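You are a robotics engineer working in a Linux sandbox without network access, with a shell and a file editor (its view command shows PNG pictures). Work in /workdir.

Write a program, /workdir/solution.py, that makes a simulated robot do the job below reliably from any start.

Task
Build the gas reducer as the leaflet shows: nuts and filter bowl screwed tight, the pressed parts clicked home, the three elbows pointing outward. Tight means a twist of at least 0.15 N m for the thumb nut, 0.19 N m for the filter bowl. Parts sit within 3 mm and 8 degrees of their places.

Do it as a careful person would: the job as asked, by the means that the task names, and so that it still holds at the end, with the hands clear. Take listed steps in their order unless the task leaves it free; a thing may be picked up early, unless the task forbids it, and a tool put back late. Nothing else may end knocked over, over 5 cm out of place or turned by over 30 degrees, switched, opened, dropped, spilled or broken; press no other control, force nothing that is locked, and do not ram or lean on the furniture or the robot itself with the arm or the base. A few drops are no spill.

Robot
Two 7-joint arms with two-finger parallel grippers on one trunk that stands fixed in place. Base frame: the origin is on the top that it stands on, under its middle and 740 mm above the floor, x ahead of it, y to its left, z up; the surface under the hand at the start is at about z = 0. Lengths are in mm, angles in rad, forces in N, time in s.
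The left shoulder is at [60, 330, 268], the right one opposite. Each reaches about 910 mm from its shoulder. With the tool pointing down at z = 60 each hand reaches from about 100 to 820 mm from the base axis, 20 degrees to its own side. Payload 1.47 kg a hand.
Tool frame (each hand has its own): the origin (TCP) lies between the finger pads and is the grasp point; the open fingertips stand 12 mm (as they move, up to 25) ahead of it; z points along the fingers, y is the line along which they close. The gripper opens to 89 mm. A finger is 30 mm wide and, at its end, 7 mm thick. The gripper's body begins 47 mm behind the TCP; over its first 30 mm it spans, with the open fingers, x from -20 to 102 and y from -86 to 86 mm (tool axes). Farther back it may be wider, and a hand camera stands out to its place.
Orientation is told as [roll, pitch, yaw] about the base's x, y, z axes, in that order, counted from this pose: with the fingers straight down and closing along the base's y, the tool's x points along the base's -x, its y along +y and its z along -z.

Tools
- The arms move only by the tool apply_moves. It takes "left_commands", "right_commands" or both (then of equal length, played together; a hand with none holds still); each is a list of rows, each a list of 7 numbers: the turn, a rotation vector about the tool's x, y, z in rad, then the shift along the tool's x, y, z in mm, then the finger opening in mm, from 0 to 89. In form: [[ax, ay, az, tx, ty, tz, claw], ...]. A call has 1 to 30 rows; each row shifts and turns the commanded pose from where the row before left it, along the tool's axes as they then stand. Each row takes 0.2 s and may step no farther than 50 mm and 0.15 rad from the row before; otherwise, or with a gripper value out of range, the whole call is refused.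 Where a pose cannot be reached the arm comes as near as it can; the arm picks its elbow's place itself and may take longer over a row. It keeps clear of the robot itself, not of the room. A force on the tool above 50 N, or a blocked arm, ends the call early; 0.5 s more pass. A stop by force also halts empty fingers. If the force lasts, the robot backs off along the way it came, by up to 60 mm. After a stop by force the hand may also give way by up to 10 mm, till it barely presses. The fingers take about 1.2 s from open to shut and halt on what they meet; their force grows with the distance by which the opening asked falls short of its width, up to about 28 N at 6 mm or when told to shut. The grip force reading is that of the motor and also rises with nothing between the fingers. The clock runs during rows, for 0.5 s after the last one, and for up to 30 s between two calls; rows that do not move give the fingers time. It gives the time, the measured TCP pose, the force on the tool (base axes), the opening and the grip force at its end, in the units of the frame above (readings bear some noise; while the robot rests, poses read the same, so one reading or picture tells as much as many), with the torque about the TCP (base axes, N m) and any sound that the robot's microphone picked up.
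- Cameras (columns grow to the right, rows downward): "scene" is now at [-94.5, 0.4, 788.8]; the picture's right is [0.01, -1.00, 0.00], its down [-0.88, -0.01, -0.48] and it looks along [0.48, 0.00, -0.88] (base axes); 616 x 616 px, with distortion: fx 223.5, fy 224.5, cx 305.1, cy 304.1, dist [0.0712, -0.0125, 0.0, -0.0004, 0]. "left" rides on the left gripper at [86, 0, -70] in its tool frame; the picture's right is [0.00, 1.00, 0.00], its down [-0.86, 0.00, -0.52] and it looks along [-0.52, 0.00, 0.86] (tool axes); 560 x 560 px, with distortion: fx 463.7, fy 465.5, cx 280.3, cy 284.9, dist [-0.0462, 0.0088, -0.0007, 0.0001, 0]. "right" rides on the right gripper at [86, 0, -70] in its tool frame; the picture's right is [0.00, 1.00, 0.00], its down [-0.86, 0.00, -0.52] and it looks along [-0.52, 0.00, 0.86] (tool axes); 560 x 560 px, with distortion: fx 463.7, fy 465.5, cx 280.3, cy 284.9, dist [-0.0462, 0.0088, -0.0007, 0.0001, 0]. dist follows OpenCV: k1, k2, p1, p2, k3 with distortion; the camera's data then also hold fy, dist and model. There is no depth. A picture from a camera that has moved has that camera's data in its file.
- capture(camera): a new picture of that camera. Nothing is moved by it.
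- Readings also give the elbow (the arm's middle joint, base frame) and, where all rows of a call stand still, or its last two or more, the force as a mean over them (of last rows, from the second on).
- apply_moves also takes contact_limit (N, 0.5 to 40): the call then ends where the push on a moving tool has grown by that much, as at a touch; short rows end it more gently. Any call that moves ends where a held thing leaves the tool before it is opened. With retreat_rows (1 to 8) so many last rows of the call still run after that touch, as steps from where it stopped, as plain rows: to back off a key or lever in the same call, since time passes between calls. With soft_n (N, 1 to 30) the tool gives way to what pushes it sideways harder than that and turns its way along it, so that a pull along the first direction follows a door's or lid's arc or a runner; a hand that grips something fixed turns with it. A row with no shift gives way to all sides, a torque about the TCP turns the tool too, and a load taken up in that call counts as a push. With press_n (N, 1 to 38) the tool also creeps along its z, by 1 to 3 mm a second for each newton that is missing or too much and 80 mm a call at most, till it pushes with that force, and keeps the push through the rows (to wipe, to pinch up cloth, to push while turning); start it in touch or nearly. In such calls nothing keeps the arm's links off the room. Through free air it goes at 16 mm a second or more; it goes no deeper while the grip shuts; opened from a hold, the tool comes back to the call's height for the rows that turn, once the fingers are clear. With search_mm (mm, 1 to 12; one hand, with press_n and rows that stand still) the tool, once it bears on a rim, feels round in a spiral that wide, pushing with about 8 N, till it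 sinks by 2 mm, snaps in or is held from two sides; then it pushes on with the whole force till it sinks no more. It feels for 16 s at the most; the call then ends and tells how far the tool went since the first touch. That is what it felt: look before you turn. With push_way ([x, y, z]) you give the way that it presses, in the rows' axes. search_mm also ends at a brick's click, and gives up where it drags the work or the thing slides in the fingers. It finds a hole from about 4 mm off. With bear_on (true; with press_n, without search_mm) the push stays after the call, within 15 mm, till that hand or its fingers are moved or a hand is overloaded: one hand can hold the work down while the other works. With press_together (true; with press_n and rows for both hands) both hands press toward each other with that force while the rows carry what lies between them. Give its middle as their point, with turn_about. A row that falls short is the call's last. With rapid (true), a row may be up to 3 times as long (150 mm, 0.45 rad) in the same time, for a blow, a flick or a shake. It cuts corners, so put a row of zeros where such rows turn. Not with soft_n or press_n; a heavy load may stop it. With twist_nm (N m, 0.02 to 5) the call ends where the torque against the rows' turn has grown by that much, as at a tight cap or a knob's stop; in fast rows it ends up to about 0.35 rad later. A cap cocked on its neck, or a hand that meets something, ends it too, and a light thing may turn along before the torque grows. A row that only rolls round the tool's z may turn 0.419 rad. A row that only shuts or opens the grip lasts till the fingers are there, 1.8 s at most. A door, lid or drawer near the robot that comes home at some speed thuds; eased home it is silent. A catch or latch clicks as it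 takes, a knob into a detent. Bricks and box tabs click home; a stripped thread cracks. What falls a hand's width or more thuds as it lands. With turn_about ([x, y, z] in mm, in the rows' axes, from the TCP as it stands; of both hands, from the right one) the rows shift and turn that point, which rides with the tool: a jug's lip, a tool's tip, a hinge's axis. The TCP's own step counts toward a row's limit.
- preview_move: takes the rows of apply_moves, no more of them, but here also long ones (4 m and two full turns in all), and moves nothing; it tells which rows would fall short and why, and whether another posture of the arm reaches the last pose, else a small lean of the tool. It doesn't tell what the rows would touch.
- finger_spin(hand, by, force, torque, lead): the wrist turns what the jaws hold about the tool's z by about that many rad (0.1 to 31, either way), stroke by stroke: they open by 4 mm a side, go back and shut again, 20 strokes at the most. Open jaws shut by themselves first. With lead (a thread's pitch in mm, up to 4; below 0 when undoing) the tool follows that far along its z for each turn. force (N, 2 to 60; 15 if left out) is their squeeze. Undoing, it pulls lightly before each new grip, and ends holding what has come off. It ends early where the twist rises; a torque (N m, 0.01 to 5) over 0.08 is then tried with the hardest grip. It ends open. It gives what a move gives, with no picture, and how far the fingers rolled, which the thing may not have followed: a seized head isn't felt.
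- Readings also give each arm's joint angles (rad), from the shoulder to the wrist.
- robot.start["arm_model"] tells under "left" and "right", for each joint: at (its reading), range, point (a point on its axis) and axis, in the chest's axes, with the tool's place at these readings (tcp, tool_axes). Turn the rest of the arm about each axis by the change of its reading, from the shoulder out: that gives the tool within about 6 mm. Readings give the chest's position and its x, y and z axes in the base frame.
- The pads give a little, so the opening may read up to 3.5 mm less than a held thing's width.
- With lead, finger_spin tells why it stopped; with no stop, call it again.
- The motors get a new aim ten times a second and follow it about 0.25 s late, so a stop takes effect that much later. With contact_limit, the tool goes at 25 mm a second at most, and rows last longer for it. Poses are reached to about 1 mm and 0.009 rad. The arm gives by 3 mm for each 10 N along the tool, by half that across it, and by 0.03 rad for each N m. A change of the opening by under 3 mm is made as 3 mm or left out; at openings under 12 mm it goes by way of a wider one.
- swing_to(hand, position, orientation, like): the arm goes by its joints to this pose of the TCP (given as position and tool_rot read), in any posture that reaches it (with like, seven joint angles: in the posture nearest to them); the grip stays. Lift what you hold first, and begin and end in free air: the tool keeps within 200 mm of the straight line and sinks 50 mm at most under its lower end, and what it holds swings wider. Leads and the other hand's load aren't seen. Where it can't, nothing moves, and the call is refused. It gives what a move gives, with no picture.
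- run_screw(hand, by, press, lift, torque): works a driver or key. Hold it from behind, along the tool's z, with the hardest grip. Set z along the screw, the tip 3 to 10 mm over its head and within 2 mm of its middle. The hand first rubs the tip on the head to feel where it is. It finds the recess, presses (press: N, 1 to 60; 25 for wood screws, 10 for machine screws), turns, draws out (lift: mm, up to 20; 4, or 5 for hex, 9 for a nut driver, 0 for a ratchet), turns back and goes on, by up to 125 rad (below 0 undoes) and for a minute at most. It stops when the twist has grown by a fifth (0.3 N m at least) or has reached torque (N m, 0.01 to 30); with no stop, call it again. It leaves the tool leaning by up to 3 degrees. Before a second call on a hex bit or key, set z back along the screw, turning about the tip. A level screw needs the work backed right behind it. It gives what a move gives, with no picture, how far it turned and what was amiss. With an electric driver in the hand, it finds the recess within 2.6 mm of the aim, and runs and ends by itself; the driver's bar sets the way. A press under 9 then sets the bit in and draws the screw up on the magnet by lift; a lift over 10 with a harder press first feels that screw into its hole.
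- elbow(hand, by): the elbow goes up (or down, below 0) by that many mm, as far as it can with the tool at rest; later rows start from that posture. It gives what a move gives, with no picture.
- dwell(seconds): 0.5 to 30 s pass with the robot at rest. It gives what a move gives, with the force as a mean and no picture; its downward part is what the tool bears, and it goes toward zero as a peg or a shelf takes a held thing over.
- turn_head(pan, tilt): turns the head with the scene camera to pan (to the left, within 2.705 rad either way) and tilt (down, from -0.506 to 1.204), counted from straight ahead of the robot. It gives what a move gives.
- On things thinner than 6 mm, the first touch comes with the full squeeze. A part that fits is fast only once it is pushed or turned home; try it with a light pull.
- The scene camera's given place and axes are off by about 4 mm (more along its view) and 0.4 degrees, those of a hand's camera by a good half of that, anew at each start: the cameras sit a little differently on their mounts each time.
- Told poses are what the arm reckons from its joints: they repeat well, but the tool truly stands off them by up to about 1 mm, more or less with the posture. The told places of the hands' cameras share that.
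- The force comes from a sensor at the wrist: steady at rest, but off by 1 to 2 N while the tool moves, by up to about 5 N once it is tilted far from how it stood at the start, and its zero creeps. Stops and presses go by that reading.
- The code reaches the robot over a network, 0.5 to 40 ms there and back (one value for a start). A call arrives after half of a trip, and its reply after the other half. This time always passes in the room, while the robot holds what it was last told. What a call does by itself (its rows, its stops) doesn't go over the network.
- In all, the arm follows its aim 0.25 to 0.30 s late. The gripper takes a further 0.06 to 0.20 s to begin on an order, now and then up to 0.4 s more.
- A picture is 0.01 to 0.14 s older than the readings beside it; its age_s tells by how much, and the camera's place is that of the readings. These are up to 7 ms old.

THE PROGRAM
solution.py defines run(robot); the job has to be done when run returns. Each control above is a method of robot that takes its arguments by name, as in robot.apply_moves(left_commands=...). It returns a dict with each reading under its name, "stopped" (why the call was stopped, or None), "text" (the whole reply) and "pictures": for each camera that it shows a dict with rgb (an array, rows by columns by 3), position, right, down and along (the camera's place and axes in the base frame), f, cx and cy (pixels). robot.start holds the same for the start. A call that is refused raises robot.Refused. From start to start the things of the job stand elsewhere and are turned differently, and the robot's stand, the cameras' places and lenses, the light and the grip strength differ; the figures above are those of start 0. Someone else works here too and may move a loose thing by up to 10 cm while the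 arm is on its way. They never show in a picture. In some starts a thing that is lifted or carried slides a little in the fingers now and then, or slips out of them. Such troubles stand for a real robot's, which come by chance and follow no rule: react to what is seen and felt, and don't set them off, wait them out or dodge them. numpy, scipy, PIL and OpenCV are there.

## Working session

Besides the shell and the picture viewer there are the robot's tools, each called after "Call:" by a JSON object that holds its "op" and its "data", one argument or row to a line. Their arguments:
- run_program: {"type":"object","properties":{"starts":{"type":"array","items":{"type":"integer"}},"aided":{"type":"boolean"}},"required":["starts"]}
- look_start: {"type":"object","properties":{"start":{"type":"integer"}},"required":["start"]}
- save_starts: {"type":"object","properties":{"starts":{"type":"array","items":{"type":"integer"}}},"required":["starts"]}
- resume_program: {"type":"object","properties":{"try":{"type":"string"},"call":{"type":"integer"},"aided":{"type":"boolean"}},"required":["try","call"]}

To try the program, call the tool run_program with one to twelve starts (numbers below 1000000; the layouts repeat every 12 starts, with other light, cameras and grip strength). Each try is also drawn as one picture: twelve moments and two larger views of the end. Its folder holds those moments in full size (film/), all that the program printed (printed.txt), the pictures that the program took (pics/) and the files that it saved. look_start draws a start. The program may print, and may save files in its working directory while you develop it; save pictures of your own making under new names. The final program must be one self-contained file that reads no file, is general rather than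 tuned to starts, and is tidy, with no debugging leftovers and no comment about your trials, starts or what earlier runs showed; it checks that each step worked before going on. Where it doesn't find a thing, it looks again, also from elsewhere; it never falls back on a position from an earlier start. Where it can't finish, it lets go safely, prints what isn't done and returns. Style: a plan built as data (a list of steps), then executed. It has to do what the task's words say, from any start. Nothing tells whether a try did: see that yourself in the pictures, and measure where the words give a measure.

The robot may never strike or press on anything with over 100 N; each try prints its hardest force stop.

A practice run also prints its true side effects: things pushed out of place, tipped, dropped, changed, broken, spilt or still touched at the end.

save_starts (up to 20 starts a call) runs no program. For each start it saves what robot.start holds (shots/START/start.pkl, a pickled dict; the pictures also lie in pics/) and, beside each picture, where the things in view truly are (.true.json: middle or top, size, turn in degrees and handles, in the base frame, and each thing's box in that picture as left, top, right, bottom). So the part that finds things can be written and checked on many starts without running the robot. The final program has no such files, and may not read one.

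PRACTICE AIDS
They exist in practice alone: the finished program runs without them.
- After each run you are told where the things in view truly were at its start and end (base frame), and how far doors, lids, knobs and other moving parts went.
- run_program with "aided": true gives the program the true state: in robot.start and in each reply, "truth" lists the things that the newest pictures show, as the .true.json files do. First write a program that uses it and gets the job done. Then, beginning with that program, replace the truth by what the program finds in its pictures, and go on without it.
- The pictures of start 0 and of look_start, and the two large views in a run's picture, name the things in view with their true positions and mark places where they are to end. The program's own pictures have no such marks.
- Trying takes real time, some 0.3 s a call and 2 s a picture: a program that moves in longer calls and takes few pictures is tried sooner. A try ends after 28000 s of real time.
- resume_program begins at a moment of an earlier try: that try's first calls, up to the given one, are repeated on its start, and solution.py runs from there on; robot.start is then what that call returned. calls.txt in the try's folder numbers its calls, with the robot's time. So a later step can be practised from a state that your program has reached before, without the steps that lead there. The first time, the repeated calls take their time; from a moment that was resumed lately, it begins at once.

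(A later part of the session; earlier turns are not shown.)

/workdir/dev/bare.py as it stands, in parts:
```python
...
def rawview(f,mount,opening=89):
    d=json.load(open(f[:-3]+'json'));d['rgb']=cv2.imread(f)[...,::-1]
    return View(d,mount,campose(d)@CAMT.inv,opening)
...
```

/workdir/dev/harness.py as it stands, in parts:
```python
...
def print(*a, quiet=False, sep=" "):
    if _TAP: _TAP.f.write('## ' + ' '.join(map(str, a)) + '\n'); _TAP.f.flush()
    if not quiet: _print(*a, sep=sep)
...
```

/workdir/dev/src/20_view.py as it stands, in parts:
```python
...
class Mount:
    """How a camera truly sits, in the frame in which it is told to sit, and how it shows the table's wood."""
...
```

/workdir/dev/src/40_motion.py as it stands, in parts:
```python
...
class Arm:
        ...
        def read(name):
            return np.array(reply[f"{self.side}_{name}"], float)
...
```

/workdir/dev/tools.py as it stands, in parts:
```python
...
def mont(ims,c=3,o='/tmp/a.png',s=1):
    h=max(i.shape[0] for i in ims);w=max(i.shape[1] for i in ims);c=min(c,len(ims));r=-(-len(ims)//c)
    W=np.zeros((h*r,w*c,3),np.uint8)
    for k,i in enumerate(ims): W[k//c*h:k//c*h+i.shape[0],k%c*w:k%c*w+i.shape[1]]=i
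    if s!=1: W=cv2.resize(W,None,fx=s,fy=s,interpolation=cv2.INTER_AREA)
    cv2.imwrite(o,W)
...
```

Call:
{"op": "run_program", "data": {
  "starts": [108,109,110,111,112,113,114,115,116,117,118,119]
}}

```text
start 108: the program ran to its end; ended at 2174 s after 812 calls; force stops 0; side effects: none; picture: runs/043_start108/film.png
truly, at the start (base frame, mm): valve pin middle [209.0, 298.0, 7.0], turned 27.0 degrees; valve lever middle [279.0, 156.0, 4.0], turned 0.0 degrees; diaphragm middle [293.0, 343.0, 11.0], turned -23.0 degrees; main spring middle [122.0, 28.0, 15.0], turned 141.0 degrees; spring seat middle [405.0, 202.0, 7.0], turned 21.0 degrees; reducer cover middle [482.0, 302.0, 27.0], turned 124.0 degrees; filter element middle [466.0, -63.0, 13.0], turned -42.0 degrees; ring magnet middle [277.0, 230.0, 5.0], turned -80.0 degrees; thumb nut middle [482.0, -165.0, 7.0], turned -111.0 degrees; thumb nut middle [194.0, -399.0, 7.0], turned 75.0 degrees; thumb nut middle [147.0, -79.0, 7.0], turned -150.0 degrees; thumb nut middle [363.0, -329.0, 7.0], turned 129.0 degrees; adjuster cap middle [427.0, -161.0, 7.0], turned -120.0 degrees; filter bowl middle [202.0, 18.0, 19.0], turned 166.0 degrees; water elbow middle [475.0, -340.0, 9.0], turned 113.0 degrees; water elbow middle [378.0, -392.0, 9.0], turned 137.0 degrees
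truly, at the end (base frame, mm): reducer cover middle [345.0, 0.0, 86.0], turned 90.0 degrees; thumb nut middle [384.0, 39.0, 73.0], turned -101.0 degrees; thumb nut middle [384.0, -39.0, 73.0], turned 71.0 degrees; thumb nut middle [306.0, -39.0, 73.0], turned 149.0 degrees; thumb nut middle [306.0, 39.0, 73.0], turned 113.0 degrees; adjuster cap middle [345.0, 0.0, 111.0], turned -120.0 degrees; filter bowl middle [345.0, 88.0, 57.0], turned 77.0 degrees; water elbow middle [367.0, -90.0, 49.0], turned -89.0 degrees; water elbow middle [323.0, -90.0, 49.0], turned -89.0 degrees; gas elbow middle [263.0, 0.0, 49.0], turned -89.0 degrees; temperature sensor middle [417.0, -17.0, 50.0], turned -125.0 degrees; inlet bung middle [417.0, 18.0, 45.0], turned -72.0 degrees
valve lever: the valve lever is no longer where it was
The gas reducer is built.

start 109: the program ran to its end; ended at 2051 s after 794 calls; force stops 0; side effects: none; picture: runs/043_start109/film.png
truly, at the start (base frame, mm): valve pin middle [366.0, 371.0, 7.0], turned -64.0 degrees; valve lever middle [242.0, 648.0, 4.0], turned 41.0 degrees; diaphragm middle [392.0, 482.0, 11.0], turned 158.0 degrees; main spring middle [348.0, 571.0, 15.0], turned 10.0 degrees; spring seat middle [472.0, 268.0, 7.0], turned -164.0 degrees; reducer cover middle [257.0, 421.0, 27.0], turned -173.0 degrees; filter element middle [467.0, 200.0, 13.0], turned -158.0 degrees; ring magnet middle [469.0, 312.0, 5.0], turned -173.0 degrees; thumb nut middle [462.0, 43.0, 7.0], turned -22.0 degrees; thumb nut middle [478.0, -144.0, 7.0], turned -14.0 degrees; thumb nut middle [368.0, -21.0, 7.0], turned -154.0 degrees; adjuster cap middle [347.0, -214.0, 7.0], turned -1.0 degrees; filter bowl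 middle [445.0, 382.0, 19.0], turned 83.0 degrees; water elbow middle [153.0, 38.0, 9.0], turned 75.0 degrees; water elbow middle [359.0, -173.0, 9.0], turned -71.0 degrees; gas elbow middle [174.0, -197.0, 8.0], turned -6.0 degrees
truly, at the end (base frame, mm): reducer cover middle [345.0, 200.0, 86.0], turned 180.0 degrees; thumb nut middle [306.0, 161.0, 73.0], turned 175.0 degrees; thumb nut middle [384.0, 239.0, 73.0], turned -30.0 degrees; thumb nut middle [306.0, 239.0, 73.0], turned -32.0 degrees; thumb nut middle [384.0, 161.0, 73.0], turned -171.0 degrees; adjuster cap middle [345.0, 200.0, 111.0], turned -1.0 degrees; filter bowl middle [345.0, 288.0, 57.0], turned 26.0 degrees; water elbow middle [367.0, 110.0, 49.0], turned -89.0 degrees; water elbow middle [323.0, 110.0, 49.0], turned -92.0 degrees; gas elbow middle [263.0, 200.0, 49.0], turned -91.0 degrees; temperature sensor middle [417.0, 183.0, 50.0], turned -152.0 degrees; inlet bung middle [416.0, 219.0, 45.0], turned -64.0 degrees
inlet bung: the inlet bung is no longer where it was
The gas reducer is built.

start 110: the program ran to its end; ended at 2076 s after 778 calls; force stops 0; side effects: none; picture: runs/043_start110/film.png
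truly, at the start (base frame, mm): valve lever middle [233.0, 196.0, 4.0], turned 89.0 degrees; diaphragm middle [113.0, 215.0, 11.0], turned 148.0 degrees; spring seat middle [402.0, 219.0, 7.0], turned 108.0 degrees; reducer cover middle [286.0, 334.0, 27.0], turned -92.0 degrees; filter element middle [210.0, 132.0, 13.0], turned -57.0 degrees; ring magnet middle [197.0, 32.0, 5.0], turned 129.0 degrees; thumb nut middle [127.0, 45.0, 7.0], turned 8.0 degrees; thumb nut middle [188.0, -105.0, 7.0], turned -28.0 degrees; thumb nut middle [469.0, -87.0, 7.0], turned 152.0 degrees; thumb nut middle [106.0, -61.0, 7.0], turned 163.0 degrees; adjuster cap middle [460.0, 181.0, 7.0], turned 158.0 degrees; filter bowl middle [520.0, 277.0, 19.0], turned 161.0 degrees; water elbow middle [486.0, -331.0, 9.0], turned -69.0 degrees; water elbow middle [437.0, -148.0, 9.0], turned -151.0 degrees; gas elbow middle [399.0, -217.0, 8.0], turned -122.0 degrees; temperature sensor middle [183.0, -40.0, 8.0], turned 129.0 degrees
truly, at the end (base frame, mm): reducer cover middle [345.0, 1.0, 86.0], turned -90.0 degrees; thumb nut middle [306.0, 39.0, 73.0], turned -8.0 degrees; thumb nut middle [306.0, -39.0, 73.0], turned -51.0 degrees; thumb nut middle [384.0, 39.0, 73.0], turned 152.0 degrees; thumb nut middle [384.0, -39.0, 73.0], turned 146.0 degrees; adjuster cap middle [345.0, 1.0, 111.0], turned 157.0 degrees; filter bowl middle [345.0, 88.0, 57.0], turned -10.0 degrees; water elbow middle [323.0, -90.0, 49.0], turned -91.0 degrees; water elbow middle [367.0, -90.0, 49.0], turned -88.0 degrees; gas elbow middle [263.0, 0.0, 49.0], turned -90.0 degrees; temperature sensor middle [417.0, -17.0, 50.0], turned -141.0 degrees; inlet bung middle [417.0, 19.0, 44.0], turned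 -73.0 degrees
The gas reducer is built.

start 111: the program ran to its end; ended at 2025 s after 760 calls; force stops 0; side effects: none; picture: runs/043_start111/film.png
truly, at the start (base frame, mm): valve pin middle [387.0, 286.0, 7.0], turned -27.0 degrees; valve lever middle [175.0, 300.0, 4.0], turned 175.0 degrees; diaphragm middle [220.0, 470.0, 11.0], turned 126.0 degrees; main spring middle [466.0, 154.0, 15.0], turned 151.0 degrees; spring seat middle [337.0, 313.0, 7.0], turned -76.0 degrees; reducer cover middle [358.0, 522.0, 27.0], turned -62.0 degrees; filter element middle [368.0, 387.0, 13.0], turned 39.0 degrees; ring magnet middle [435.0, 313.0, 5.0], turned -144.0 degrees; thumb nut middle [363.0, -229.0, 7.0], turned -166.0 degrees; thumb nut middle [368.0, -79.0, 7.0], turned 166.0 degrees; thumb nut middle [347.0, -312.0, 7.0], turned 166.0 degrees; thumb nut middle [372.0, -130.0, 7.0], turned -100.0 degrees; adjuster cap middle [477.0, 51.0, 7.0], turned 84.0 degrees; filter bowl middle [472.0, 421.0, 19.0], turned 179.0 degrees; water elbow middle [147.0, -139.0, 9.0], turned -121.0 degrees; water elbow middle [439.0, -77.0, 9.0], turned -119.0 degrees
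truly, at the end (base frame, mm): reducer cover middle [345.0, 100.0, 86.0], turned -90.0 degrees; thumb nut middle [306.0, 139.0, 73.0], turned -172.0 degrees; thumb nut middle [384.0, 139.0, 73.0], turned 148.0 degrees; thumb nut middle [384.0, 61.0, 73.0], turned 151.0 degrees; thumb nut middle [306.0, 61.0, 73.0], turned -108.0 degrees; adjuster cap middle [345.0, 100.0, 111.0], turned 84.0 degrees; filter bowl middle [345.0, 188.0, 57.0], turned 75.0 degrees; water elbow middle [323.0, 10.0, 49.0], turned -89.0 degrees; water elbow middle [367.0, 10.0, 49.0], turned -91.0 degrees; gas elbow middle [263.0, 100.0, 49.0], turned -89.0 degrees; temperature sensor middle [417.0, 83.0, 50.0], turned -151.0 degrees; inlet bung middle [417.0, 119.0, 45.0], turned 79.0 degrees
diaphragm: the diaphragm is no longer where it was
The gas reducer is built.

start 112: the program ran to its end; ended at 2008 s after 748 calls; force stops 0; side effects: none; picture: runs/043_start112/film.png
truly, at the start (base frame, mm): valve lever middle [262.0, 381.0, 4.0], turned 83.0 degrees; diaphragm middle [254.0, 494.0, 11.0], turned 110.0 degrees; main spring middle [195.0, 83.0, 15.0], turned 133.0 degrees; spring seat middle [164.0, 558.0, 7.0], turned 165.0 degrees; reducer cover middle [341.0, 652.0, 27.0], turned 143.0 degrees; ring magnet middle [437.0, 438.0, 5.0], turned -14.0 degrees; thumb nut middle [373.0, -151.0, 7.0], turned 161.0 degrees; thumb nut middle [191.0, -210.0, 7.0], turned 102.0 degrees; thumb nut middle [370.0, 32.0, 7.0], turned -48.0 degrees; thumb nut middle [457.0, 120.0, 7.0], turned 31.0 degrees; adjuster cap middle [442.0, -44.0, 7.0], turned -32.0 degrees; filter bowl middle [370.0, 413.0, 19.0], turned -35.0 degrees; water elbow middle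 [180.0, -27.0, 9.0], turned 83.0 degrees; water elbow middle [229.0, 168.0, 9.0], turned -84.0 degrees; gas elbow middle [165.0, 216.0, 8.0], turned 9.0 degrees; temperature sensor middle [530.0, -134.0, 8.0], turned -130.0 degrees
truly, at the end (base frame, mm): reducer cover middle [345.0, 200.0, 86.0], turned 90.0 degrees; thumb nut middle [306.0, 239.0, 73.0], turned 114.0 degrees; thumb nut middle [384.0, 161.0, 73.0], turned 92.0 degrees; thumb nut middle [306.0, 161.0, 73.0], turned -57.0 degrees; thumb nut middle [384.0, 239.0, 73.0], turned 91.0 degrees; adjuster cap middle [345.0, 200.0, 111.0], turned -32.0 degrees; filter bowl middle [345.0, 288.0, 57.0], turned 0.0 degrees; water elbow middle [323.0, 110.0, 49.0], turned -92.0 degrees; water elbow middle [367.0, 110.0, 49.0], turned -88.0 degrees; gas elbow middle [263.0, 200.0, 49.0], turned -89.0 degrees; temperature sensor middle [417.0, 183.0, 50.0], turned -147.0 degrees; inlet bung middle [417.0, 219.0, 44.0], turned 47.0 degrees
The gas reducer is built.

start 113: the program ran to its end; ended at 2091 s after 785 calls; force stops 1, the hardest at 50 N; side effects: none; picture: runs/043_start113/film.png
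truly, at the start (base frame, mm): valve pin middle [381.0, 525.0, 7.0], turned -158.0 degrees; valve lever middle [145.0, 152.0, 4.0], turned 97.0 degrees; diaphragm middle [225.0, 335.0, 11.0], turned -92.0 degrees; main spring middle [227.0, 487.0, 15.0], turned -41.0 degrees; reducer cover middle [356.0, 420.0, 27.0], turned 167.0 degrees; filter element middle [413.0, 290.0, 13.0], turned -147.0 degrees; ring magnet middle [294.0, 280.0, 5.0], turned -150.0 degrees; thumb nut middle [513.0, -201.0, 7.0], turned 16.0 degrees; thumb nut middle [185.0, 72.0, 7.0], turned -101.0 degrees; thumb nut middle [435.0, -71.0, 7.0], turned -61.0 degrees; thumb nut middle [357.0, -295.0, 7.0], turned 59.0 degrees; adjuster cap middle [145.0, -164.0, 7.0], turned -155.0 degrees; filter bowl middle [475.0, 425.0, 19.0], turned -13.0 degrees; water elbow middle [136.0, -42.0, 9.0], turned -56.0 degrees; water elbow middle [439.0, -185.0, 9.0], turned 108.0 degrees; gas elbow middle [367.0, -199.0, 8.0], turned 159.0 degrees
truly, at the end (base frame, mm): reducer cover middle [346.0, 99.0, 86.0], turned -180.0 degrees; thumb nut middle [306.0, 139.0, 73.0], turned 7.0 degrees; thumb nut middle [384.0, 139.0, 73.0], turned -112.0 degrees; thumb nut middle [306.0, 61.0, 73.0], turned -73.0 degrees; thumb nut middle [384.0, 61.0, 73.0], turned -21.0 degrees; adjuster cap middle [346.0, 99.0, 111.0], turned 145.0 degrees; filter bowl middle [345.0, 188.0, 57.0], turned -9.0 degrees; water elbow middle [323.0, 10.0, 49.0], turned -88.0 degrees; water elbow middle [367.0, 10.0, 49.0], turned -88.0 degrees; gas elbow middle [263.0, 100.0, 49.0], turned -90.0 degrees; temperature sensor middle [417.0, 83.0, 50.0], turned -150.0 degrees; inlet bung middle [417.0, 119.0, 45.0], turned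 -51.0 degrees
The gas reducer is built.

start 114: the program ran to its end; ended at 2289 s after 895 calls; force stops 0; side effects: none; picture: runs/043_start114/film.png
truly, at the start (base frame, mm): valve pin middle [345.0, 267.0, 7.0], turned 179.0 degrees; valve lever middle [97.0, 220.0, 4.0], turned -69.0 degrees; diaphragm middle [142.0, 127.0, 11.0], turned 129.0 degrees; main spring middle [386.0, -187.0, 15.0], turned 12.0 degrees; spring seat middle [33.0, 189.0, 7.0], turned -140.0 degrees; reducer cover middle [328.0, 413.0, 27.0], turned -25.0 degrees; filter element middle [357.0, 218.0, 13.0], turned 23.0 degrees; ring magnet middle [522.0, 264.0, 5.0], turned -71.0 degrees; thumb nut middle [428.0, -229.0, 7.0], turned -84.0 degrees; thumb nut middle [521.0, -306.0, 7.0], turned 123.0 degrees; thumb nut middle [418.0, -286.0, 7.0], turned -175.0 degrees; thumb nut middle [134.0, -1.0, 7.0], turned -20.0 degrees; adjuster cap middle [519.0, -362.0, 7.0], turned -65.0 degrees; filter bowl middle [475.0, 117.0, 19.0], turned 113.0 degrees; water elbow middle [385.0, -364.0, 9.0], turned 23.0 degrees; water elbow middle [351.0, -292.0, 9.0], turned -139.0 degrees
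truly, at the end (base frame, mm): reducer cover middle [346.0, 0.0, 86.0], turned -90.0 degrees; thumb nut middle [306.0, -39.0, 73.0], turned -111.0 degrees; thumb nut middle [384.0, -39.0, 73.0], turned 59.0 degrees; thumb nut middle [306.0, 39.0, 73.0], turned 137.0 degrees; thumb nut middle [384.0, 39.0, 73.0], turned -31.0 degrees; adjuster cap middle [346.0, 0.0, 111.0], turned -66.0 degrees; filter bowl middle [345.0, 88.0, 57.0], turned 131.0 degrees; water elbow middle [323.0, -90.0, 49.0], turned -89.0 degrees; water elbow middle [367.0, -90.0, 49.0], turned -87.0 degrees; gas elbow middle [263.0, 0.0, 49.0], turned -91.0 degrees; temperature sensor middle [417.0, -17.0, 50.0], turned -70.0 degrees; inlet bung middle [417.0, 19.0, 44.0], turned -38.0 degrees
inlet bung: the inlet bung stands askew
valve lever: the valve lever slipped out of the fingers
spring seat: the spring seat is no longer where it was
gas elbow: the gas elbow slipped out of the fingers
The gas reducer is built.

start 115: the program ran to its end; ended at 1924 s after 707 calls; force stops 0; side effects: none; picture: runs/043_start115/film.png
truly, at the start (base frame, mm): valve pin middle [376.0, 339.0, 7.0], turned 37.0 degrees; valve lever middle [355.0, 282.0, 4.0], turned 11.0 degrees; diaphragm middle [293.0, 415.0, 11.0], turned 30.0 degrees; main spring middle [424.0, 549.0, 15.0], turned 50.0 degrees; spring seat middle [427.0, 310.0, 7.0], turned 3.0 degrees; reducer cover middle [545.0, 422.0, 27.0], turned -178.0 degrees; filter element middle [200.0, 89.0, 13.0], turned 81.0 degrees; ring magnet middle [152.0, 301.0, 5.0], turned -90.0 degrees; thumb nut middle [401.0, -268.0, 7.0], turned -23.0 degrees; thumb nut middle [481.0, 32.0, 7.0], turned 161.0 degrees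; thumb nut middle [387.0, -109.0, 7.0], turned -127.0 degrees; thumb nut middle [372.0, -372.0, 7.0], turned -156.0 degrees; adjuster cap middle [260.0, -280.0, 7.0], turned -161.0 degrees; filter bowl middle [218.0, 234.0, 19.0], turned 52.0 degrees; water elbow middle [426.0, -165.0, 9.0], turned 50.0 degrees; water elbow middle [521.0, -208.0, 9.0], turned 51.0 degrees
truly, at the end (base frame, mm): reducer cover middle [345.0, 100.0, 86.0], turned 180.0 degrees; thumb nut middle [306.0, 139.0, 73.0], turned -97.0 degrees; thumb nut middle [384.0, 139.0, 73.0], turned 151.0 degrees; thumb nut middle [306.0, 61.0, 73.0], turned -138.0 degrees; thumb nut middle [384.0, 61.0, 73.0], turned -170.0 degrees; adjuster cap middle [345.0, 100.0, 111.0], turned -161.0 degrees; filter bowl middle [345.0, 188.0, 57.0], turned 20.0 degrees; water elbow middle [368.0, 10.0, 49.0], turned -86.0 degrees; water elbow middle [323.0, 10.0, 49.0], turned -88.0 degrees; gas elbow middle [263.0, 100.0, 49.0], turned -92.0 degrees; temperature sensor middle [417.0, 83.0, 50.0], turned -145.0 degrees; inlet bung middle [417.0, 119.0, 44.0], turned 25.0 degrees
The gas reducer is built.

start 116: the program ran to its end; ended at 2043 s after 764 calls; force stops 0; side effects: none; picture: runs/043_start116/film.png
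truly, at the start (base frame, mm): valve pin middle [480.0, 212.0, 7.0], turned 0.0 degrees; valve lever middle [177.0, 362.0, 4.0], turned -131.0 degrees; diaphragm middle [217.0, 479.0, 11.0], turned -118.0 degrees; main spring middle [217.0, 628.0, 15.0], turned -164.0 degrees; spring seat middle [358.0, 420.0, 7.0], turned 88.0 degrees; reducer cover middle [418.0, 520.0, 27.0], turned -80.0 degrees; filter element middle [463.0, 291.0, 13.0], turned -76.0 degrees; ring magnet middle [399.0, 367.0, 5.0], turned -12.0 degrees; thumb nut middle [63.0, 164.0, 7.0], turned -51.0 degrees; thumb nut middle [361.0, -123.0, 7.0], turned -69.0 degrees; thumb nut middle [375.0, -78.0, 7.0], turned -91.0 degrees; thumb nut middle [360.0, 11.0, 7.0], turned 91.0 degrees; adjuster cap middle [408.0, -155.0, 7.0], turned 20.0 degrees; filter bowl middle [556.0, 485.0, 19.0], turned -88.0 degrees; water elbow middle [141.0, -77.0, 9.0], turned 87.0 degrees; water elbow middle [182.0, 198.0, 9.0], turned 174.0 degrees
truly, at the end (base frame, mm): reducer cover middle [345.0, 199.0, 86.0], turned -90.0 degrees; thumb nut middle [306.0, 161.0, 73.0], turned -47.0 degrees; thumb nut middle [384.0, 161.0, 73.0], turned -81.0 degrees; thumb nut middle [306.0, 239.0, 73.0], turned -115.0 degrees; thumb nut middle [384.0, 239.0, 73.0], turned 72.0 degrees; adjuster cap middle [345.0, 199.0, 111.0], turned 34.0 degrees; filter bowl middle [345.0, 288.0, 57.0], turned 6.0 degrees; water elbow middle [323.0, 110.0, 49.0], turned -90.0 degrees; water elbow middle [367.0, 110.0, 49.0], turned -88.0 degrees; gas elbow middle [263.0, 200.0, 49.0], turned -91.0 degrees; temperature sensor middle [417.0, 183.0, 50.0], turned -157.0 degrees; inlet bung middle [417.0, 219.0, 44.0], turned -75.0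 degrees
The gas reducer is built.

start 117: the program ran to its end; ended at 2322 s after 870 calls; force stops 0; side effects: red elbow1 is still touched; picture: runs/043_start117/film.png
truly, at the start (base frame, mm): valve pin middle [344.0, 345.0, 7.0], turned 179.0 degrees; valve lever middle [387.0, 261.0, 4.0], turned -89.0 degrees; diaphragm middle [182.0, 464.0, 11.0], turned 33.0 degrees; main spring middle [147.0, 108.0, 15.0], turned 16.0 degrees; spring seat middle [191.0, 257.0, 7.0], turned 176.0 degrees; reducer cover middle [450.0, 483.0, 27.0], turned 87.0 degrees; filter element middle [269.0, 301.0, 13.0], turned -74.0 degrees; ring magnet middle [211.0, 157.0, 5.0], turned 125.0 degrees; thumb nut middle [475.0, 98.0, 7.0], turned 177.0 degrees; thumb nut middle [511.0, -314.0, 7.0], turned -95.0 degrees; thumb nut middle [360.0, -109.0, 7.0], turned -96.0 degrees; thumb nut middle [28.0, -134.0, 7.0], turned 58.0 degrees; adjuster cap middle [149.0, 6.0, 7.0], turned 122.0 degrees; filter bowl middle [471.0, -2.0, 19.0], turned 146.0 degrees; water elbow middle [453.0, -87.0, 9.0], turned 10.0 degrees; water elbow middle [327.0, -24.0, 12.0], turned 80.0 degrees
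truly, at the end (base frame, mm): reducer cover middle [345.0, 100.0, 86.0], turned 90.0 degrees; thumb nut middle [384.0, 139.0, 73.0], turned 170.0 degrees; thumb nut middle [384.0, 61.0, 73.0], turned -146.0 degrees; thumb nut middle [306.0, 61.0, 73.0], turned -101.0 degrees; thumb nut middle [306.0, 139.0, 73.0], turned 43.0 degrees; adjuster cap middle [345.0, 100.0, 111.0], turned 122.0 degrees; filter bowl middle [345.0, 188.0, 57.0], turned -9.0 degrees; water elbow middle [453.0, -87.0, 9.0], turned 10.0 degrees; water elbow middle [371.0, -617.0, 306.0], turned -136.0 degrees; gas elbow middle [263.0, 100.0, 49.0], turned -93.0 degrees; temperature sensor middle [417.0, 83.0, 50.0], turned -156.0 degrees; inlet bung middle [417.0, 119.0, 45.0], turned -142.0 degrees
valve pin: the valve pin is no longer where it was
water elbow: something is in the way on the table
water elbow: something is in the way on the table
water elbow: something is in the way on the table
water elbow: something is in the way on the table
water elbow: something is in the way on the table
water elbow: something is in the way on the table
water elbow: something is in the way on the table
water elbow: something is in the way on the table
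something is in the way on the table
Not done: water elbow, water elbow

start 118: the program ran to its end; ended at 2334 s after 909 calls; force stops 1, the hardest at 71 N; side effects: none; picture: runs/043_start118/film.png
truly, at the start (base frame, mm): valve pin middle [294.0, 261.0, 7.0], turned -162.0 degrees; valve lever middle [236.0, 369.0, 4.0], turned -12.0 degrees; diaphragm middle [137.0, -4.0, 11.0], turned 91.0 degrees; main spring middle [467.0, -47.0, 15.0], turned 76.0 degrees; spring seat middle [397.0, 267.0, 7.0], turned 27.0 degrees; reducer cover middle [149.0, 137.0, 27.0], turned -139.0 degrees; filter element middle [369.0, 130.0, 13.0], turned 31.0 degrees; ring magnet middle [349.0, 244.0, 5.0], turned -78.0 degrees; thumb nut middle [197.0, -120.0, 7.0], turned 34.0 degrees; thumb nut middle [442.0, -248.0, 7.0], turned 167.0 degrees; thumb nut middle [420.0, -313.0, 7.0], turned -122.0 degrees; thumb nut middle [146.0, -194.0, 7.0], turned -107.0 degrees; adjuster cap middle [234.0, -465.0, 7.0], turned 46.0 degrees; filter bowl middle [533.0, 179.0, 19.0], turned 126.0 degrees; water elbow middle [206.0, -400.0, 9.0], turned -173.0 degrees; water elbow middle [356.0, -537.0, 9.0], turned -90.0 degrees
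truly, at the end (base frame, mm): reducer cover middle [345.0, -50.0, 86.0], turned -90.0 degrees; thumb nut middle [384.0, -11.0, 73.0], turned -7.0 degrees; thumb nut middle [306.0, -11.0, 73.0], turned 151.0 degrees; thumb nut middle [384.0, -89.0, 73.0], turned -136.0 degrees; thumb nut middle [306.0, -89.0, 73.0], turned -115.0 degrees; adjuster cap middle [345.0, -50.0, 111.0], turned 62.0 degrees; filter bowl middle [345.0, 38.0, 57.0], turned 16.0 degrees; water elbow middle [367.0, -140.0, 49.0], turned -89.0 degrees; water elbow middle [323.0, -140.0, 49.0], turned -90.0 degrees; gas elbow middle [263.0, -50.0, 49.0], turned -88.0 degrees; temperature sensor middle [417.0, -67.0, 50.0], turned -73.0 degrees; inlet bung middle [417.0, -31.0, 44.0], turned 69.0 degrees
diaphragm: the diaphragm is no longer where it was
The gas reducer is built.

start 119: the program ran to its end; ended at 2064 s after 794 calls; force stops 0; side effects: none; picture: runs/043_start119/film.png
truly, at the start (base frame, mm): valve pin middle [499.0, 345.0, 7.0], turned 5.0 degrees; valve lever middle [263.0, 364.0, 4.0], turned -142.0 degrees; diaphragm middle [133.0, 195.0, 11.0], turned -33.0 degrees; main spring middle [395.0, 504.0, 15.0], turned -141.0 degrees; spring seat middle [489.0, 172.0, 7.0], turned -6.0 degrees; reducer cover middle [374.0, 364.0, 27.0], turned -93.0 degrees; filter element middle [239.0, 25.0, 13.0], turned 7.0 degrees; thumb nut middle [417.0, -344.0, 7.0], turned 42.0 degrees; thumb nut middle [453.0, 117.0, 7.0], turned 104.0 degrees; thumb nut middle [106.0, -123.0, 7.0], turned 74.0 degrees; thumb nut middle [169.0, -84.0, 7.0], turned -8.0 degrees; adjuster cap middle [155.0, 55.0, 7.0], turned -20.0 degrees; filter bowl middle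 [333.0, 271.0, 19.0], turned 14.0 degrees; water elbow middle [200.0, -364.0, 9.0], turned -130.0 degrees; water elbow middle [401.0, -154.0, 9.0], turned 120.0 degrees; gas elbow middle [81.0, -53.0, 8.0], turned 64.0 degrees
truly, at the end (base frame, mm): reducer cover middle [345.0, 100.0, 86.0], turned -90.0 degrees; thumb nut middle [384.0, 61.0, 73.0], turned -29.0 degrees; thumb nut middle [384.0, 139.0, 73.0], turned 88.0 degrees; thumb nut middle [306.0, 139.0, 73.0], turned 69.0 degrees; thumb nut middle [306.0, 61.0, 73.0], turned -23.0 degrees; adjuster cap middle [345.0, 100.0, 111.0], turned -20.0 degrees; filter bowl middle [345.0, 188.0, 57.0], turned -15.0 degrees; water elbow middle [323.0, 10.0, 49.0], turned -88.0 degrees; water elbow middle [367.0, 10.0, 49.0], turned -88.0 degrees; gas elbow middle [263.0, 100.0, 49.0], turned -91.0 degrees; temperature sensor middle [417.0, 83.0, 50.0], turned -161.0 degrees; inlet bung middle [417.0, 119.0, 44.0], turned -67.0 degrees
The gas reducer is built.
```

```bash
cd /workdir; sort -k2 -n /tmp/memlog.txt | tail -2; awk '{printf "%s:%s:%s ", $1,$2,substr($4,1,4)} END{print ""}' <(tail -140 runs/043_start117/calls.txt); ls runs/043_start117/pics | sort -n | grep png | tail -22 | tr '\n' ' '; grep -v "s apply_moves$\|s capture$\|s preview_move$" runs/043_start118/calls.txt | head -40; head -5 runs/043_start118/calls.txt
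```

```text
01:58 2763 1221 oom_kill 1
01:59 2763 1220 oom_kill 1
731:2017.0:appl 732:2018.7:appl 733:2021.4:appl 734:2021.4:capt 735:2022.3:prev 736:2025.9:appl 737:2025.9:capt 738:2028.5:prev 739:2032.3:appl 740:2032.3:capt 741:2034.4:appl 742:2035.1:appl 743:2037.3:appl 744:2039.3:appl 745:2041.6:appl 746:2043.2:appl 747:2045.9:appl 748:2045.9:capt 749:2047.1:prev 750:2053.7:appl 751:2055.6:appl 752:2058.6:swin 753:2058.6:prev 754:2065.0:appl 755:2065.0:capt 756:2066.9:appl 757:2068.4:appl 758:2070.6:appl 759:2072.7:appl 760:2074.9:appl 761:2077.0:appl 762:2079.1:appl 763:2080.4:appl 764:2081.8:appl 765:2083.1:appl 766:2084.6:appl 767:2086.5:appl 768:2086.5:capt 769:2087.4:prev 770:2089.1:appl 771:2089.1:capt 772:2119.1:prev 773:2122.4:appl 774:2122.5:capt 775:2125.1:appl 776:2130.2:appl 777:2133.1:appl 778:2133.8:appl 779:2135.7:appl 780:2135.8:prev 781:2138.4:appl 782:2138.4:capt 783:2168.4:prev 784:2173.3:appl 785:2173.3:prev 786:2177.9:appl 787:2177.9:capt 788:2180.1:appl 789:2185.3:appl 790:2191.2:appl 791:2191.9:appl 792:2193.9:appl 793:2193.9:prev 794:2195.3:appl 795:2195.3:capt 796:2225.3:prev 797:2225.3:prev 798:2231.8:appl 799:2231.8:capt 800:2233.0:appl 801:2236.2:appl 802:2236.2:capt 803:2238.9:appl 804:2240.1:appl 805:2241.2:appl 806:2241.3:prev 807:2247.8:appl 808:2249.4:appl 809:2249.4:capt 810:2250.7:appl 811:2253.8:appl 812:2255.6:appl 813:2255.7:prev 814:2255.7:prev 815:2258.2:appl 816:2258.3:capt 817:2259.5:appl 818:2262.6:appl 819:2264.4:appl 820:2264.6:prev 821:2264.6:prev 822:2265.9:appl 823:2265.9:capt 824:2267.3:appl 825:2270.5:appl 826:2272.2:appl 827:2272.4:prev 828:2272.4:prev 829:2273.7:appl 830:2273.7:capt 831:2274.9:appl 832:2278.0:appl 833:2279.8:appl 834:2279.9:prev 835:2279.9:prev 836:2281.2:appl 837:2281.2:capt 838:2282.5:appl 839:2285.6:appl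 840:2287.3:appl 841:2287.5:prev 842:2287.6:prev 843:2288.9:appl 844:2288.9:capt 845:2290.3:appl 846:2293.4:appl 847:2295.1:appl 848:2295.4:prev 849:2295.4:prev 850:2296.7:appl 851:2296.7:capt 852:2298.0:appl 853:2301.1:appl 854:2302.8:appl 855:2303.0:prev 856:2303.0:prev 857:2304.4:appl 858:2304.4:capt 859:2305.8:appl 860:2309.0:appl 861:2310.7:appl 862:2310.9:prev 863:2310.9:prev 864:2312.2:appl 865:2312.2:capt 866:2313.6:appl 867:2316.8:appl 868:2318.5:appl 869:2318.6:prev 870:2322.1:appl 
793_right.png 796_right.png 799_right.png 807_right.png 815_left.png 828_left.png 831_left.png 834_left.png 842_left.png 848_right.png 856_right.png 860_right.png 863_right.png 870_right.png 877_right.png 884_right.png 891_right.png 898_right.png 906_right.png 913_right.png 920_right.png 927_right.png 7 17.3 s swing_to
392 776.5 s finger_spin
394 845.5 s finger_spin
396 870.9 s finger_spin
398 888.1 s finger_spin
403 898.8 s swing_to
457 1051.8 s finger_spin
459 1121.5 s finger_spin
461 1145.2 s finger_spin
463 1160.5 s finger_spin
468 1171.8 s swing_to
497 1275.7 s finger_spin
499 1344.0 s finger_spin
501 1363.7 s finger_spin
503 1377.7 s finger_spin
538 1496.5 s finger_spin
540 1561.3 s finger_spin
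542 1589.9 s finger_spin
544 1605.7 s finger_spin
699 1933.3 s finger_spin
701 1949.5 s finger_spin
1 0.1 s preview_move
2 6.9 s apply_moves
3 7.9 s apply_moves
4 7.9 s preview_move
5 14.5 s apply_moves
```

View /workdir/runs/043_start117/film.png

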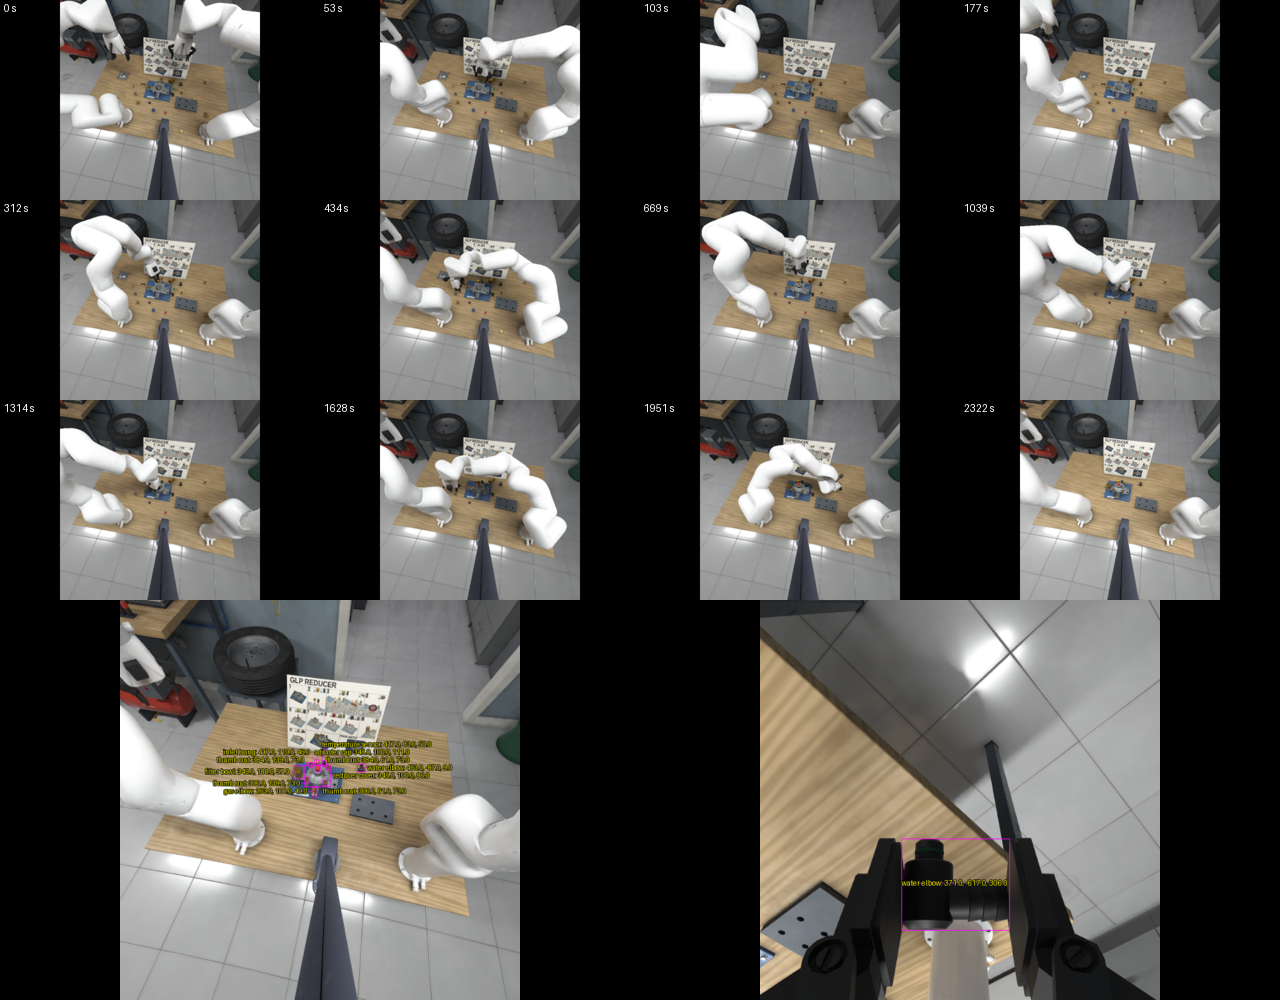

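```bash
cd /workdir; cat > /tmp/v1.py <<'EOF'
__name__='x'
exec(open('/workdir/dev/bare.py').read())
ims=[]
for n in ('831_left','834_left','842_left','848_right','856_right','860_right','863_right','870_right','877_right','884_right','891_right','927_right'):
    f=f'runs/043_start117/pics/{n}.png'; v=rawview(f,Mount()); print(n,v.tool.p,v.tool.axis,round(v.tool.yaw,2))
    im=cv2.resize(np.ascontiguousarray(cv2.imread(f)[::-1,::-1]),None,fx=.7,fy=.7,interpolation=cv2.INTER_AREA); im=(255*(im/255.)**.7).astype(np.uint8); cv2.putText(im,n,(3,14),0,.5,(0,255,255),1); ims.append(im)
mont(ims,4)
EOF
python3 /tmp/v1.py; sed -n 95,162p dev/src/30_models.py
```

```text
831_left [318.06 -41.45 113.03] [-0.  0. -1.] 1.18
834_left [303.31  -8.46  88.05] [ 0. -0. -1.] -3.67
842_left [361.99 -22.34 113.35] [-0.  0. -1.] -2.74
848_right [301.44 -10.18  89.09] [ 0. -0. -1.] -3.66
856_right [386.28 -55.34 114.04] [ 0.  0. -1.] -3.53
860_right [379.51 -50.95  89.09] [-0.73  0.35 -0.59] -0.45
863_right [379.07 -52.6   26.93] [-0.72  0.38 -0.58] -0.49
870_right [ 484.68 -250.62   93.47] [-0.16  0.19 -0.97] -3.82
877_right [ 487.71 -245.2    94.09] [-0.26  0.01 -0.97] -3.04
884_right [ 487.12 -244.81   93.86] [-0.26  0.01 -0.96] -3.04
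891_right [ 486.92 -245.23   93.02] [-0.25  0.01 -0.97] -3.04
927_right [ 487.56 -244.82   93.38] [-0.25  0.01 -0.97] -3.04
        heights = -planes @ np.r_[centre, 1]
        feet = centre + planes[:, :3] * heights[:, None]
        steady = (np.c_[feet, np.ones(len(feet))] @ planes.T).max(1) < 0.01
        downs = []
        for down in planes[steady, :3][np.argsort(heights[steady])]:
            if self.folds != 1:
                down = turn(EZ * (wrap(heading(down), 2 * np.pi / (self.folds or 1e6)) - heading(down))) @ down
            if all(angle_between(down, other) > 0.5 for other in downs) and not (self.reversible and down[2] > 0.5):
                downs.append(down)
        return [swing(down, -EZ) if down[2] < 0.9999 else DOWN for down in downs]

    def rest_like(self, R):
        """The one of those turns that has about the same side up as R."""
        if self.folds == 1:
            return min(self.rests, key=lambda rest: norm(rest[2] - R[2]))
        rest = min(self.rests, key=lambda rest: abs(rest[2, 2] - R[2, 2]))
        return rest @ turn(EZ * (heading(rest[2]) - heading(R[2]))) if abs(rest[2, 2]) < 0.99 else rest

    def turned_over(self, pose):
        return pose.turned(pose.R[:, 0] * np.pi, pose(self.shape.middle))

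    def usual(self, rest):
        if self.lies:
            return abs(rest[2, 2]) < 0.3 and (abs(rest[2, 0]) < 0.5 or not self.folds)
        return rest[2, 2] > 0.99


BUNG = Kind("inlet bung", Shape(stem("yellow"), rod("yellow", 8.75, 9, 24, bevel=1)),
            [Pinch((0, 0, 21), 17.5, 6.5, squeeze=17.5), Pinch((0, 0, 12), 24, 6, (0, 0, 1))], lies=True)
SENSOR = Kind("temperature sensor",
              Shape(stem("brass"), rod("brass", 8.6, 9, 15), rod("green", 7.8, 15, 34.8, bevel=1.2)),
              [Pinch((0, 0, 27), 15.6, 6.5), Pinch((0, 0, 17.4), 34.8, 6, (0, 0, 1))], lies=True)
PIN = Kind("valve pin", Shape(rod("black", 5.3, 0, 1.7), rod("brass", 5.85, 1.7, 14.3, bevel=0.8)),
           [Pinch((0, 0, 11), 11.7, 3.8), Pinch((0, 0, 11), 11.7, 3.8, aside=4.6)])
LEVER = Kind("valve lever", Shape(brick("orange", -7.8, 35.8, -5.2, 5.2, 0, 7.45),
                                  rod("grey", 2.15, -13.6, 13.6).at(Pose((0, 0, 2.6), ALONG_Y))),
             [Pinch((24, 0, 4.5), 10.2, 3.3, (0, 1, 0)), Pinch((14.05, 0, 4.5), 43.9, 3.3, (1, 0, 0))], folds=1)
DIAPHRAGM = Kind("diaphragm", Shape(lathe("red", [(0, 0), (35.75, 0), (35.75, 2.2), (21.6, 2.2)]),
                                    rod("grey", 21.6, 2.2, 4), rod("grey", 8.35, 4, 22, bevel=1.5)),
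                 [Pinch((0, 0, 15), 16.7, 7)])
SPRING = Kind("main spring", Shape(coil("blue", 9.3, 12.1, 29.7)), [Pinch((0, 0, 21), 24.3, 9)], reversible=True)
SPRING_SEAT = Kind("spring seat", Shape(rod("brass", 7.8, 0, 5), rod("brass", 12.4, 5, 14, bevel=1.1)),
                   [Pinch((0, 0, 10), 24.9, 4.5)])
COVER = Kind("cover", Shape(lathe("grey", [(0, 0), (46.8, 0), (46.8, 6.3), (31.7, 6.3), (18.6, 17), (18.6, 43),
                                           (17.6, 44), (0, 44)]), rod("brass", 6.8, 44, 53, bevel=1),
                            *(tube("grey", 3.45, 10.2, 0, 6.3, *stud) for stud in STUDS),
                            *(wedge("grey", -45, -18, 1.3, 6.3, 22).at(flat_pose(0, 0, 0, yaw)) for yaw in yaws(4))),
             [Pinch((0, 0, 33), 37.4, 12, way) for way in ((1, 1, 0), (1, -1, 0))], folds=4)
NUT = Kind("thumb nut", Shape(lathe("brass", [(3.25, 6), (3.25, 0.9), (4.05, 0), (6.4, 0), (6.4, 3), (10, 3),
                                              (10, 12.25), (9.2, 13.2), (3.25, 13.2), (3.25, 6)])),
           [Pinch((0, 0, 9), 20.1, 4.8)])
CAP = Kind("adjuster cap", Shape(lathe("red", [(0, 9), (7.2, 9), (7.2, 0), (10.3, 0), (10.3, 11.9), (9, 13.2),
                                               (0, 13.2)])), [Pinch((0, 0, 8), 20.7, 5.5)])
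ELEMENT = Kind("filter element", Shape(tube("steel", 4.6, 11.8, 0, 1.5), lathe("bronze", [(11.5, 1.5), (11.5, 24.5)]),
                                       tube("steel", 4.6, 11.8, 24.5, 26)),
               [Pinch((0, 0, 18), 23.8, 8)], reversible=True)
MAGNET = Kind("ring magnet", Shape(tube("black", 4.6, 10.4, 0, 10)), [Pinch((0, 0, 6), 20.7, 4.3)], reversible=True)
BOWL = Kind("filter bowl", Shape(lathe("brass", [(0, 46), (15.2, 46), (15.2, 0), (18.75, 0), (18.75, 48.1),
                                                 (16.85, 50), (0, 50)])),
            [Pinch((0, 0, 37), 37.5, 12), Pinch((0, 0, 25), 50, 6, (0, 0, 1))], lies=True)
ELBOW_PINCHES = [Pinch((0, 0, 24), 18.2, 10, (0, 1, 0)), Pinch((10.55, 0, 23.5), 39.3, 7, (1, 0, 0)),
                 Pinch((0, 0, 16.45), 32.9, 6, (0, 0, 1))]
GAS_ELBOW = Kind("gas elbow", elbow("brass", 5.35), ELBOW_PINCHES, folds=1, lies=True)
WATER_ELBOW = Kind("water elbow", elbow("black", 6.65), ELBOW_PINCHES, folds=1, lies=True)
KINDS = (BUNG, SENSOR, PIN, LEVER, DIAPHRAGM, SPRING, SPRING_SEAT, COVER, NUT, CAP, ELEMENT, MAGNET, BOWL,
         GAS_ELBOW, WATER_ELBOW)
```

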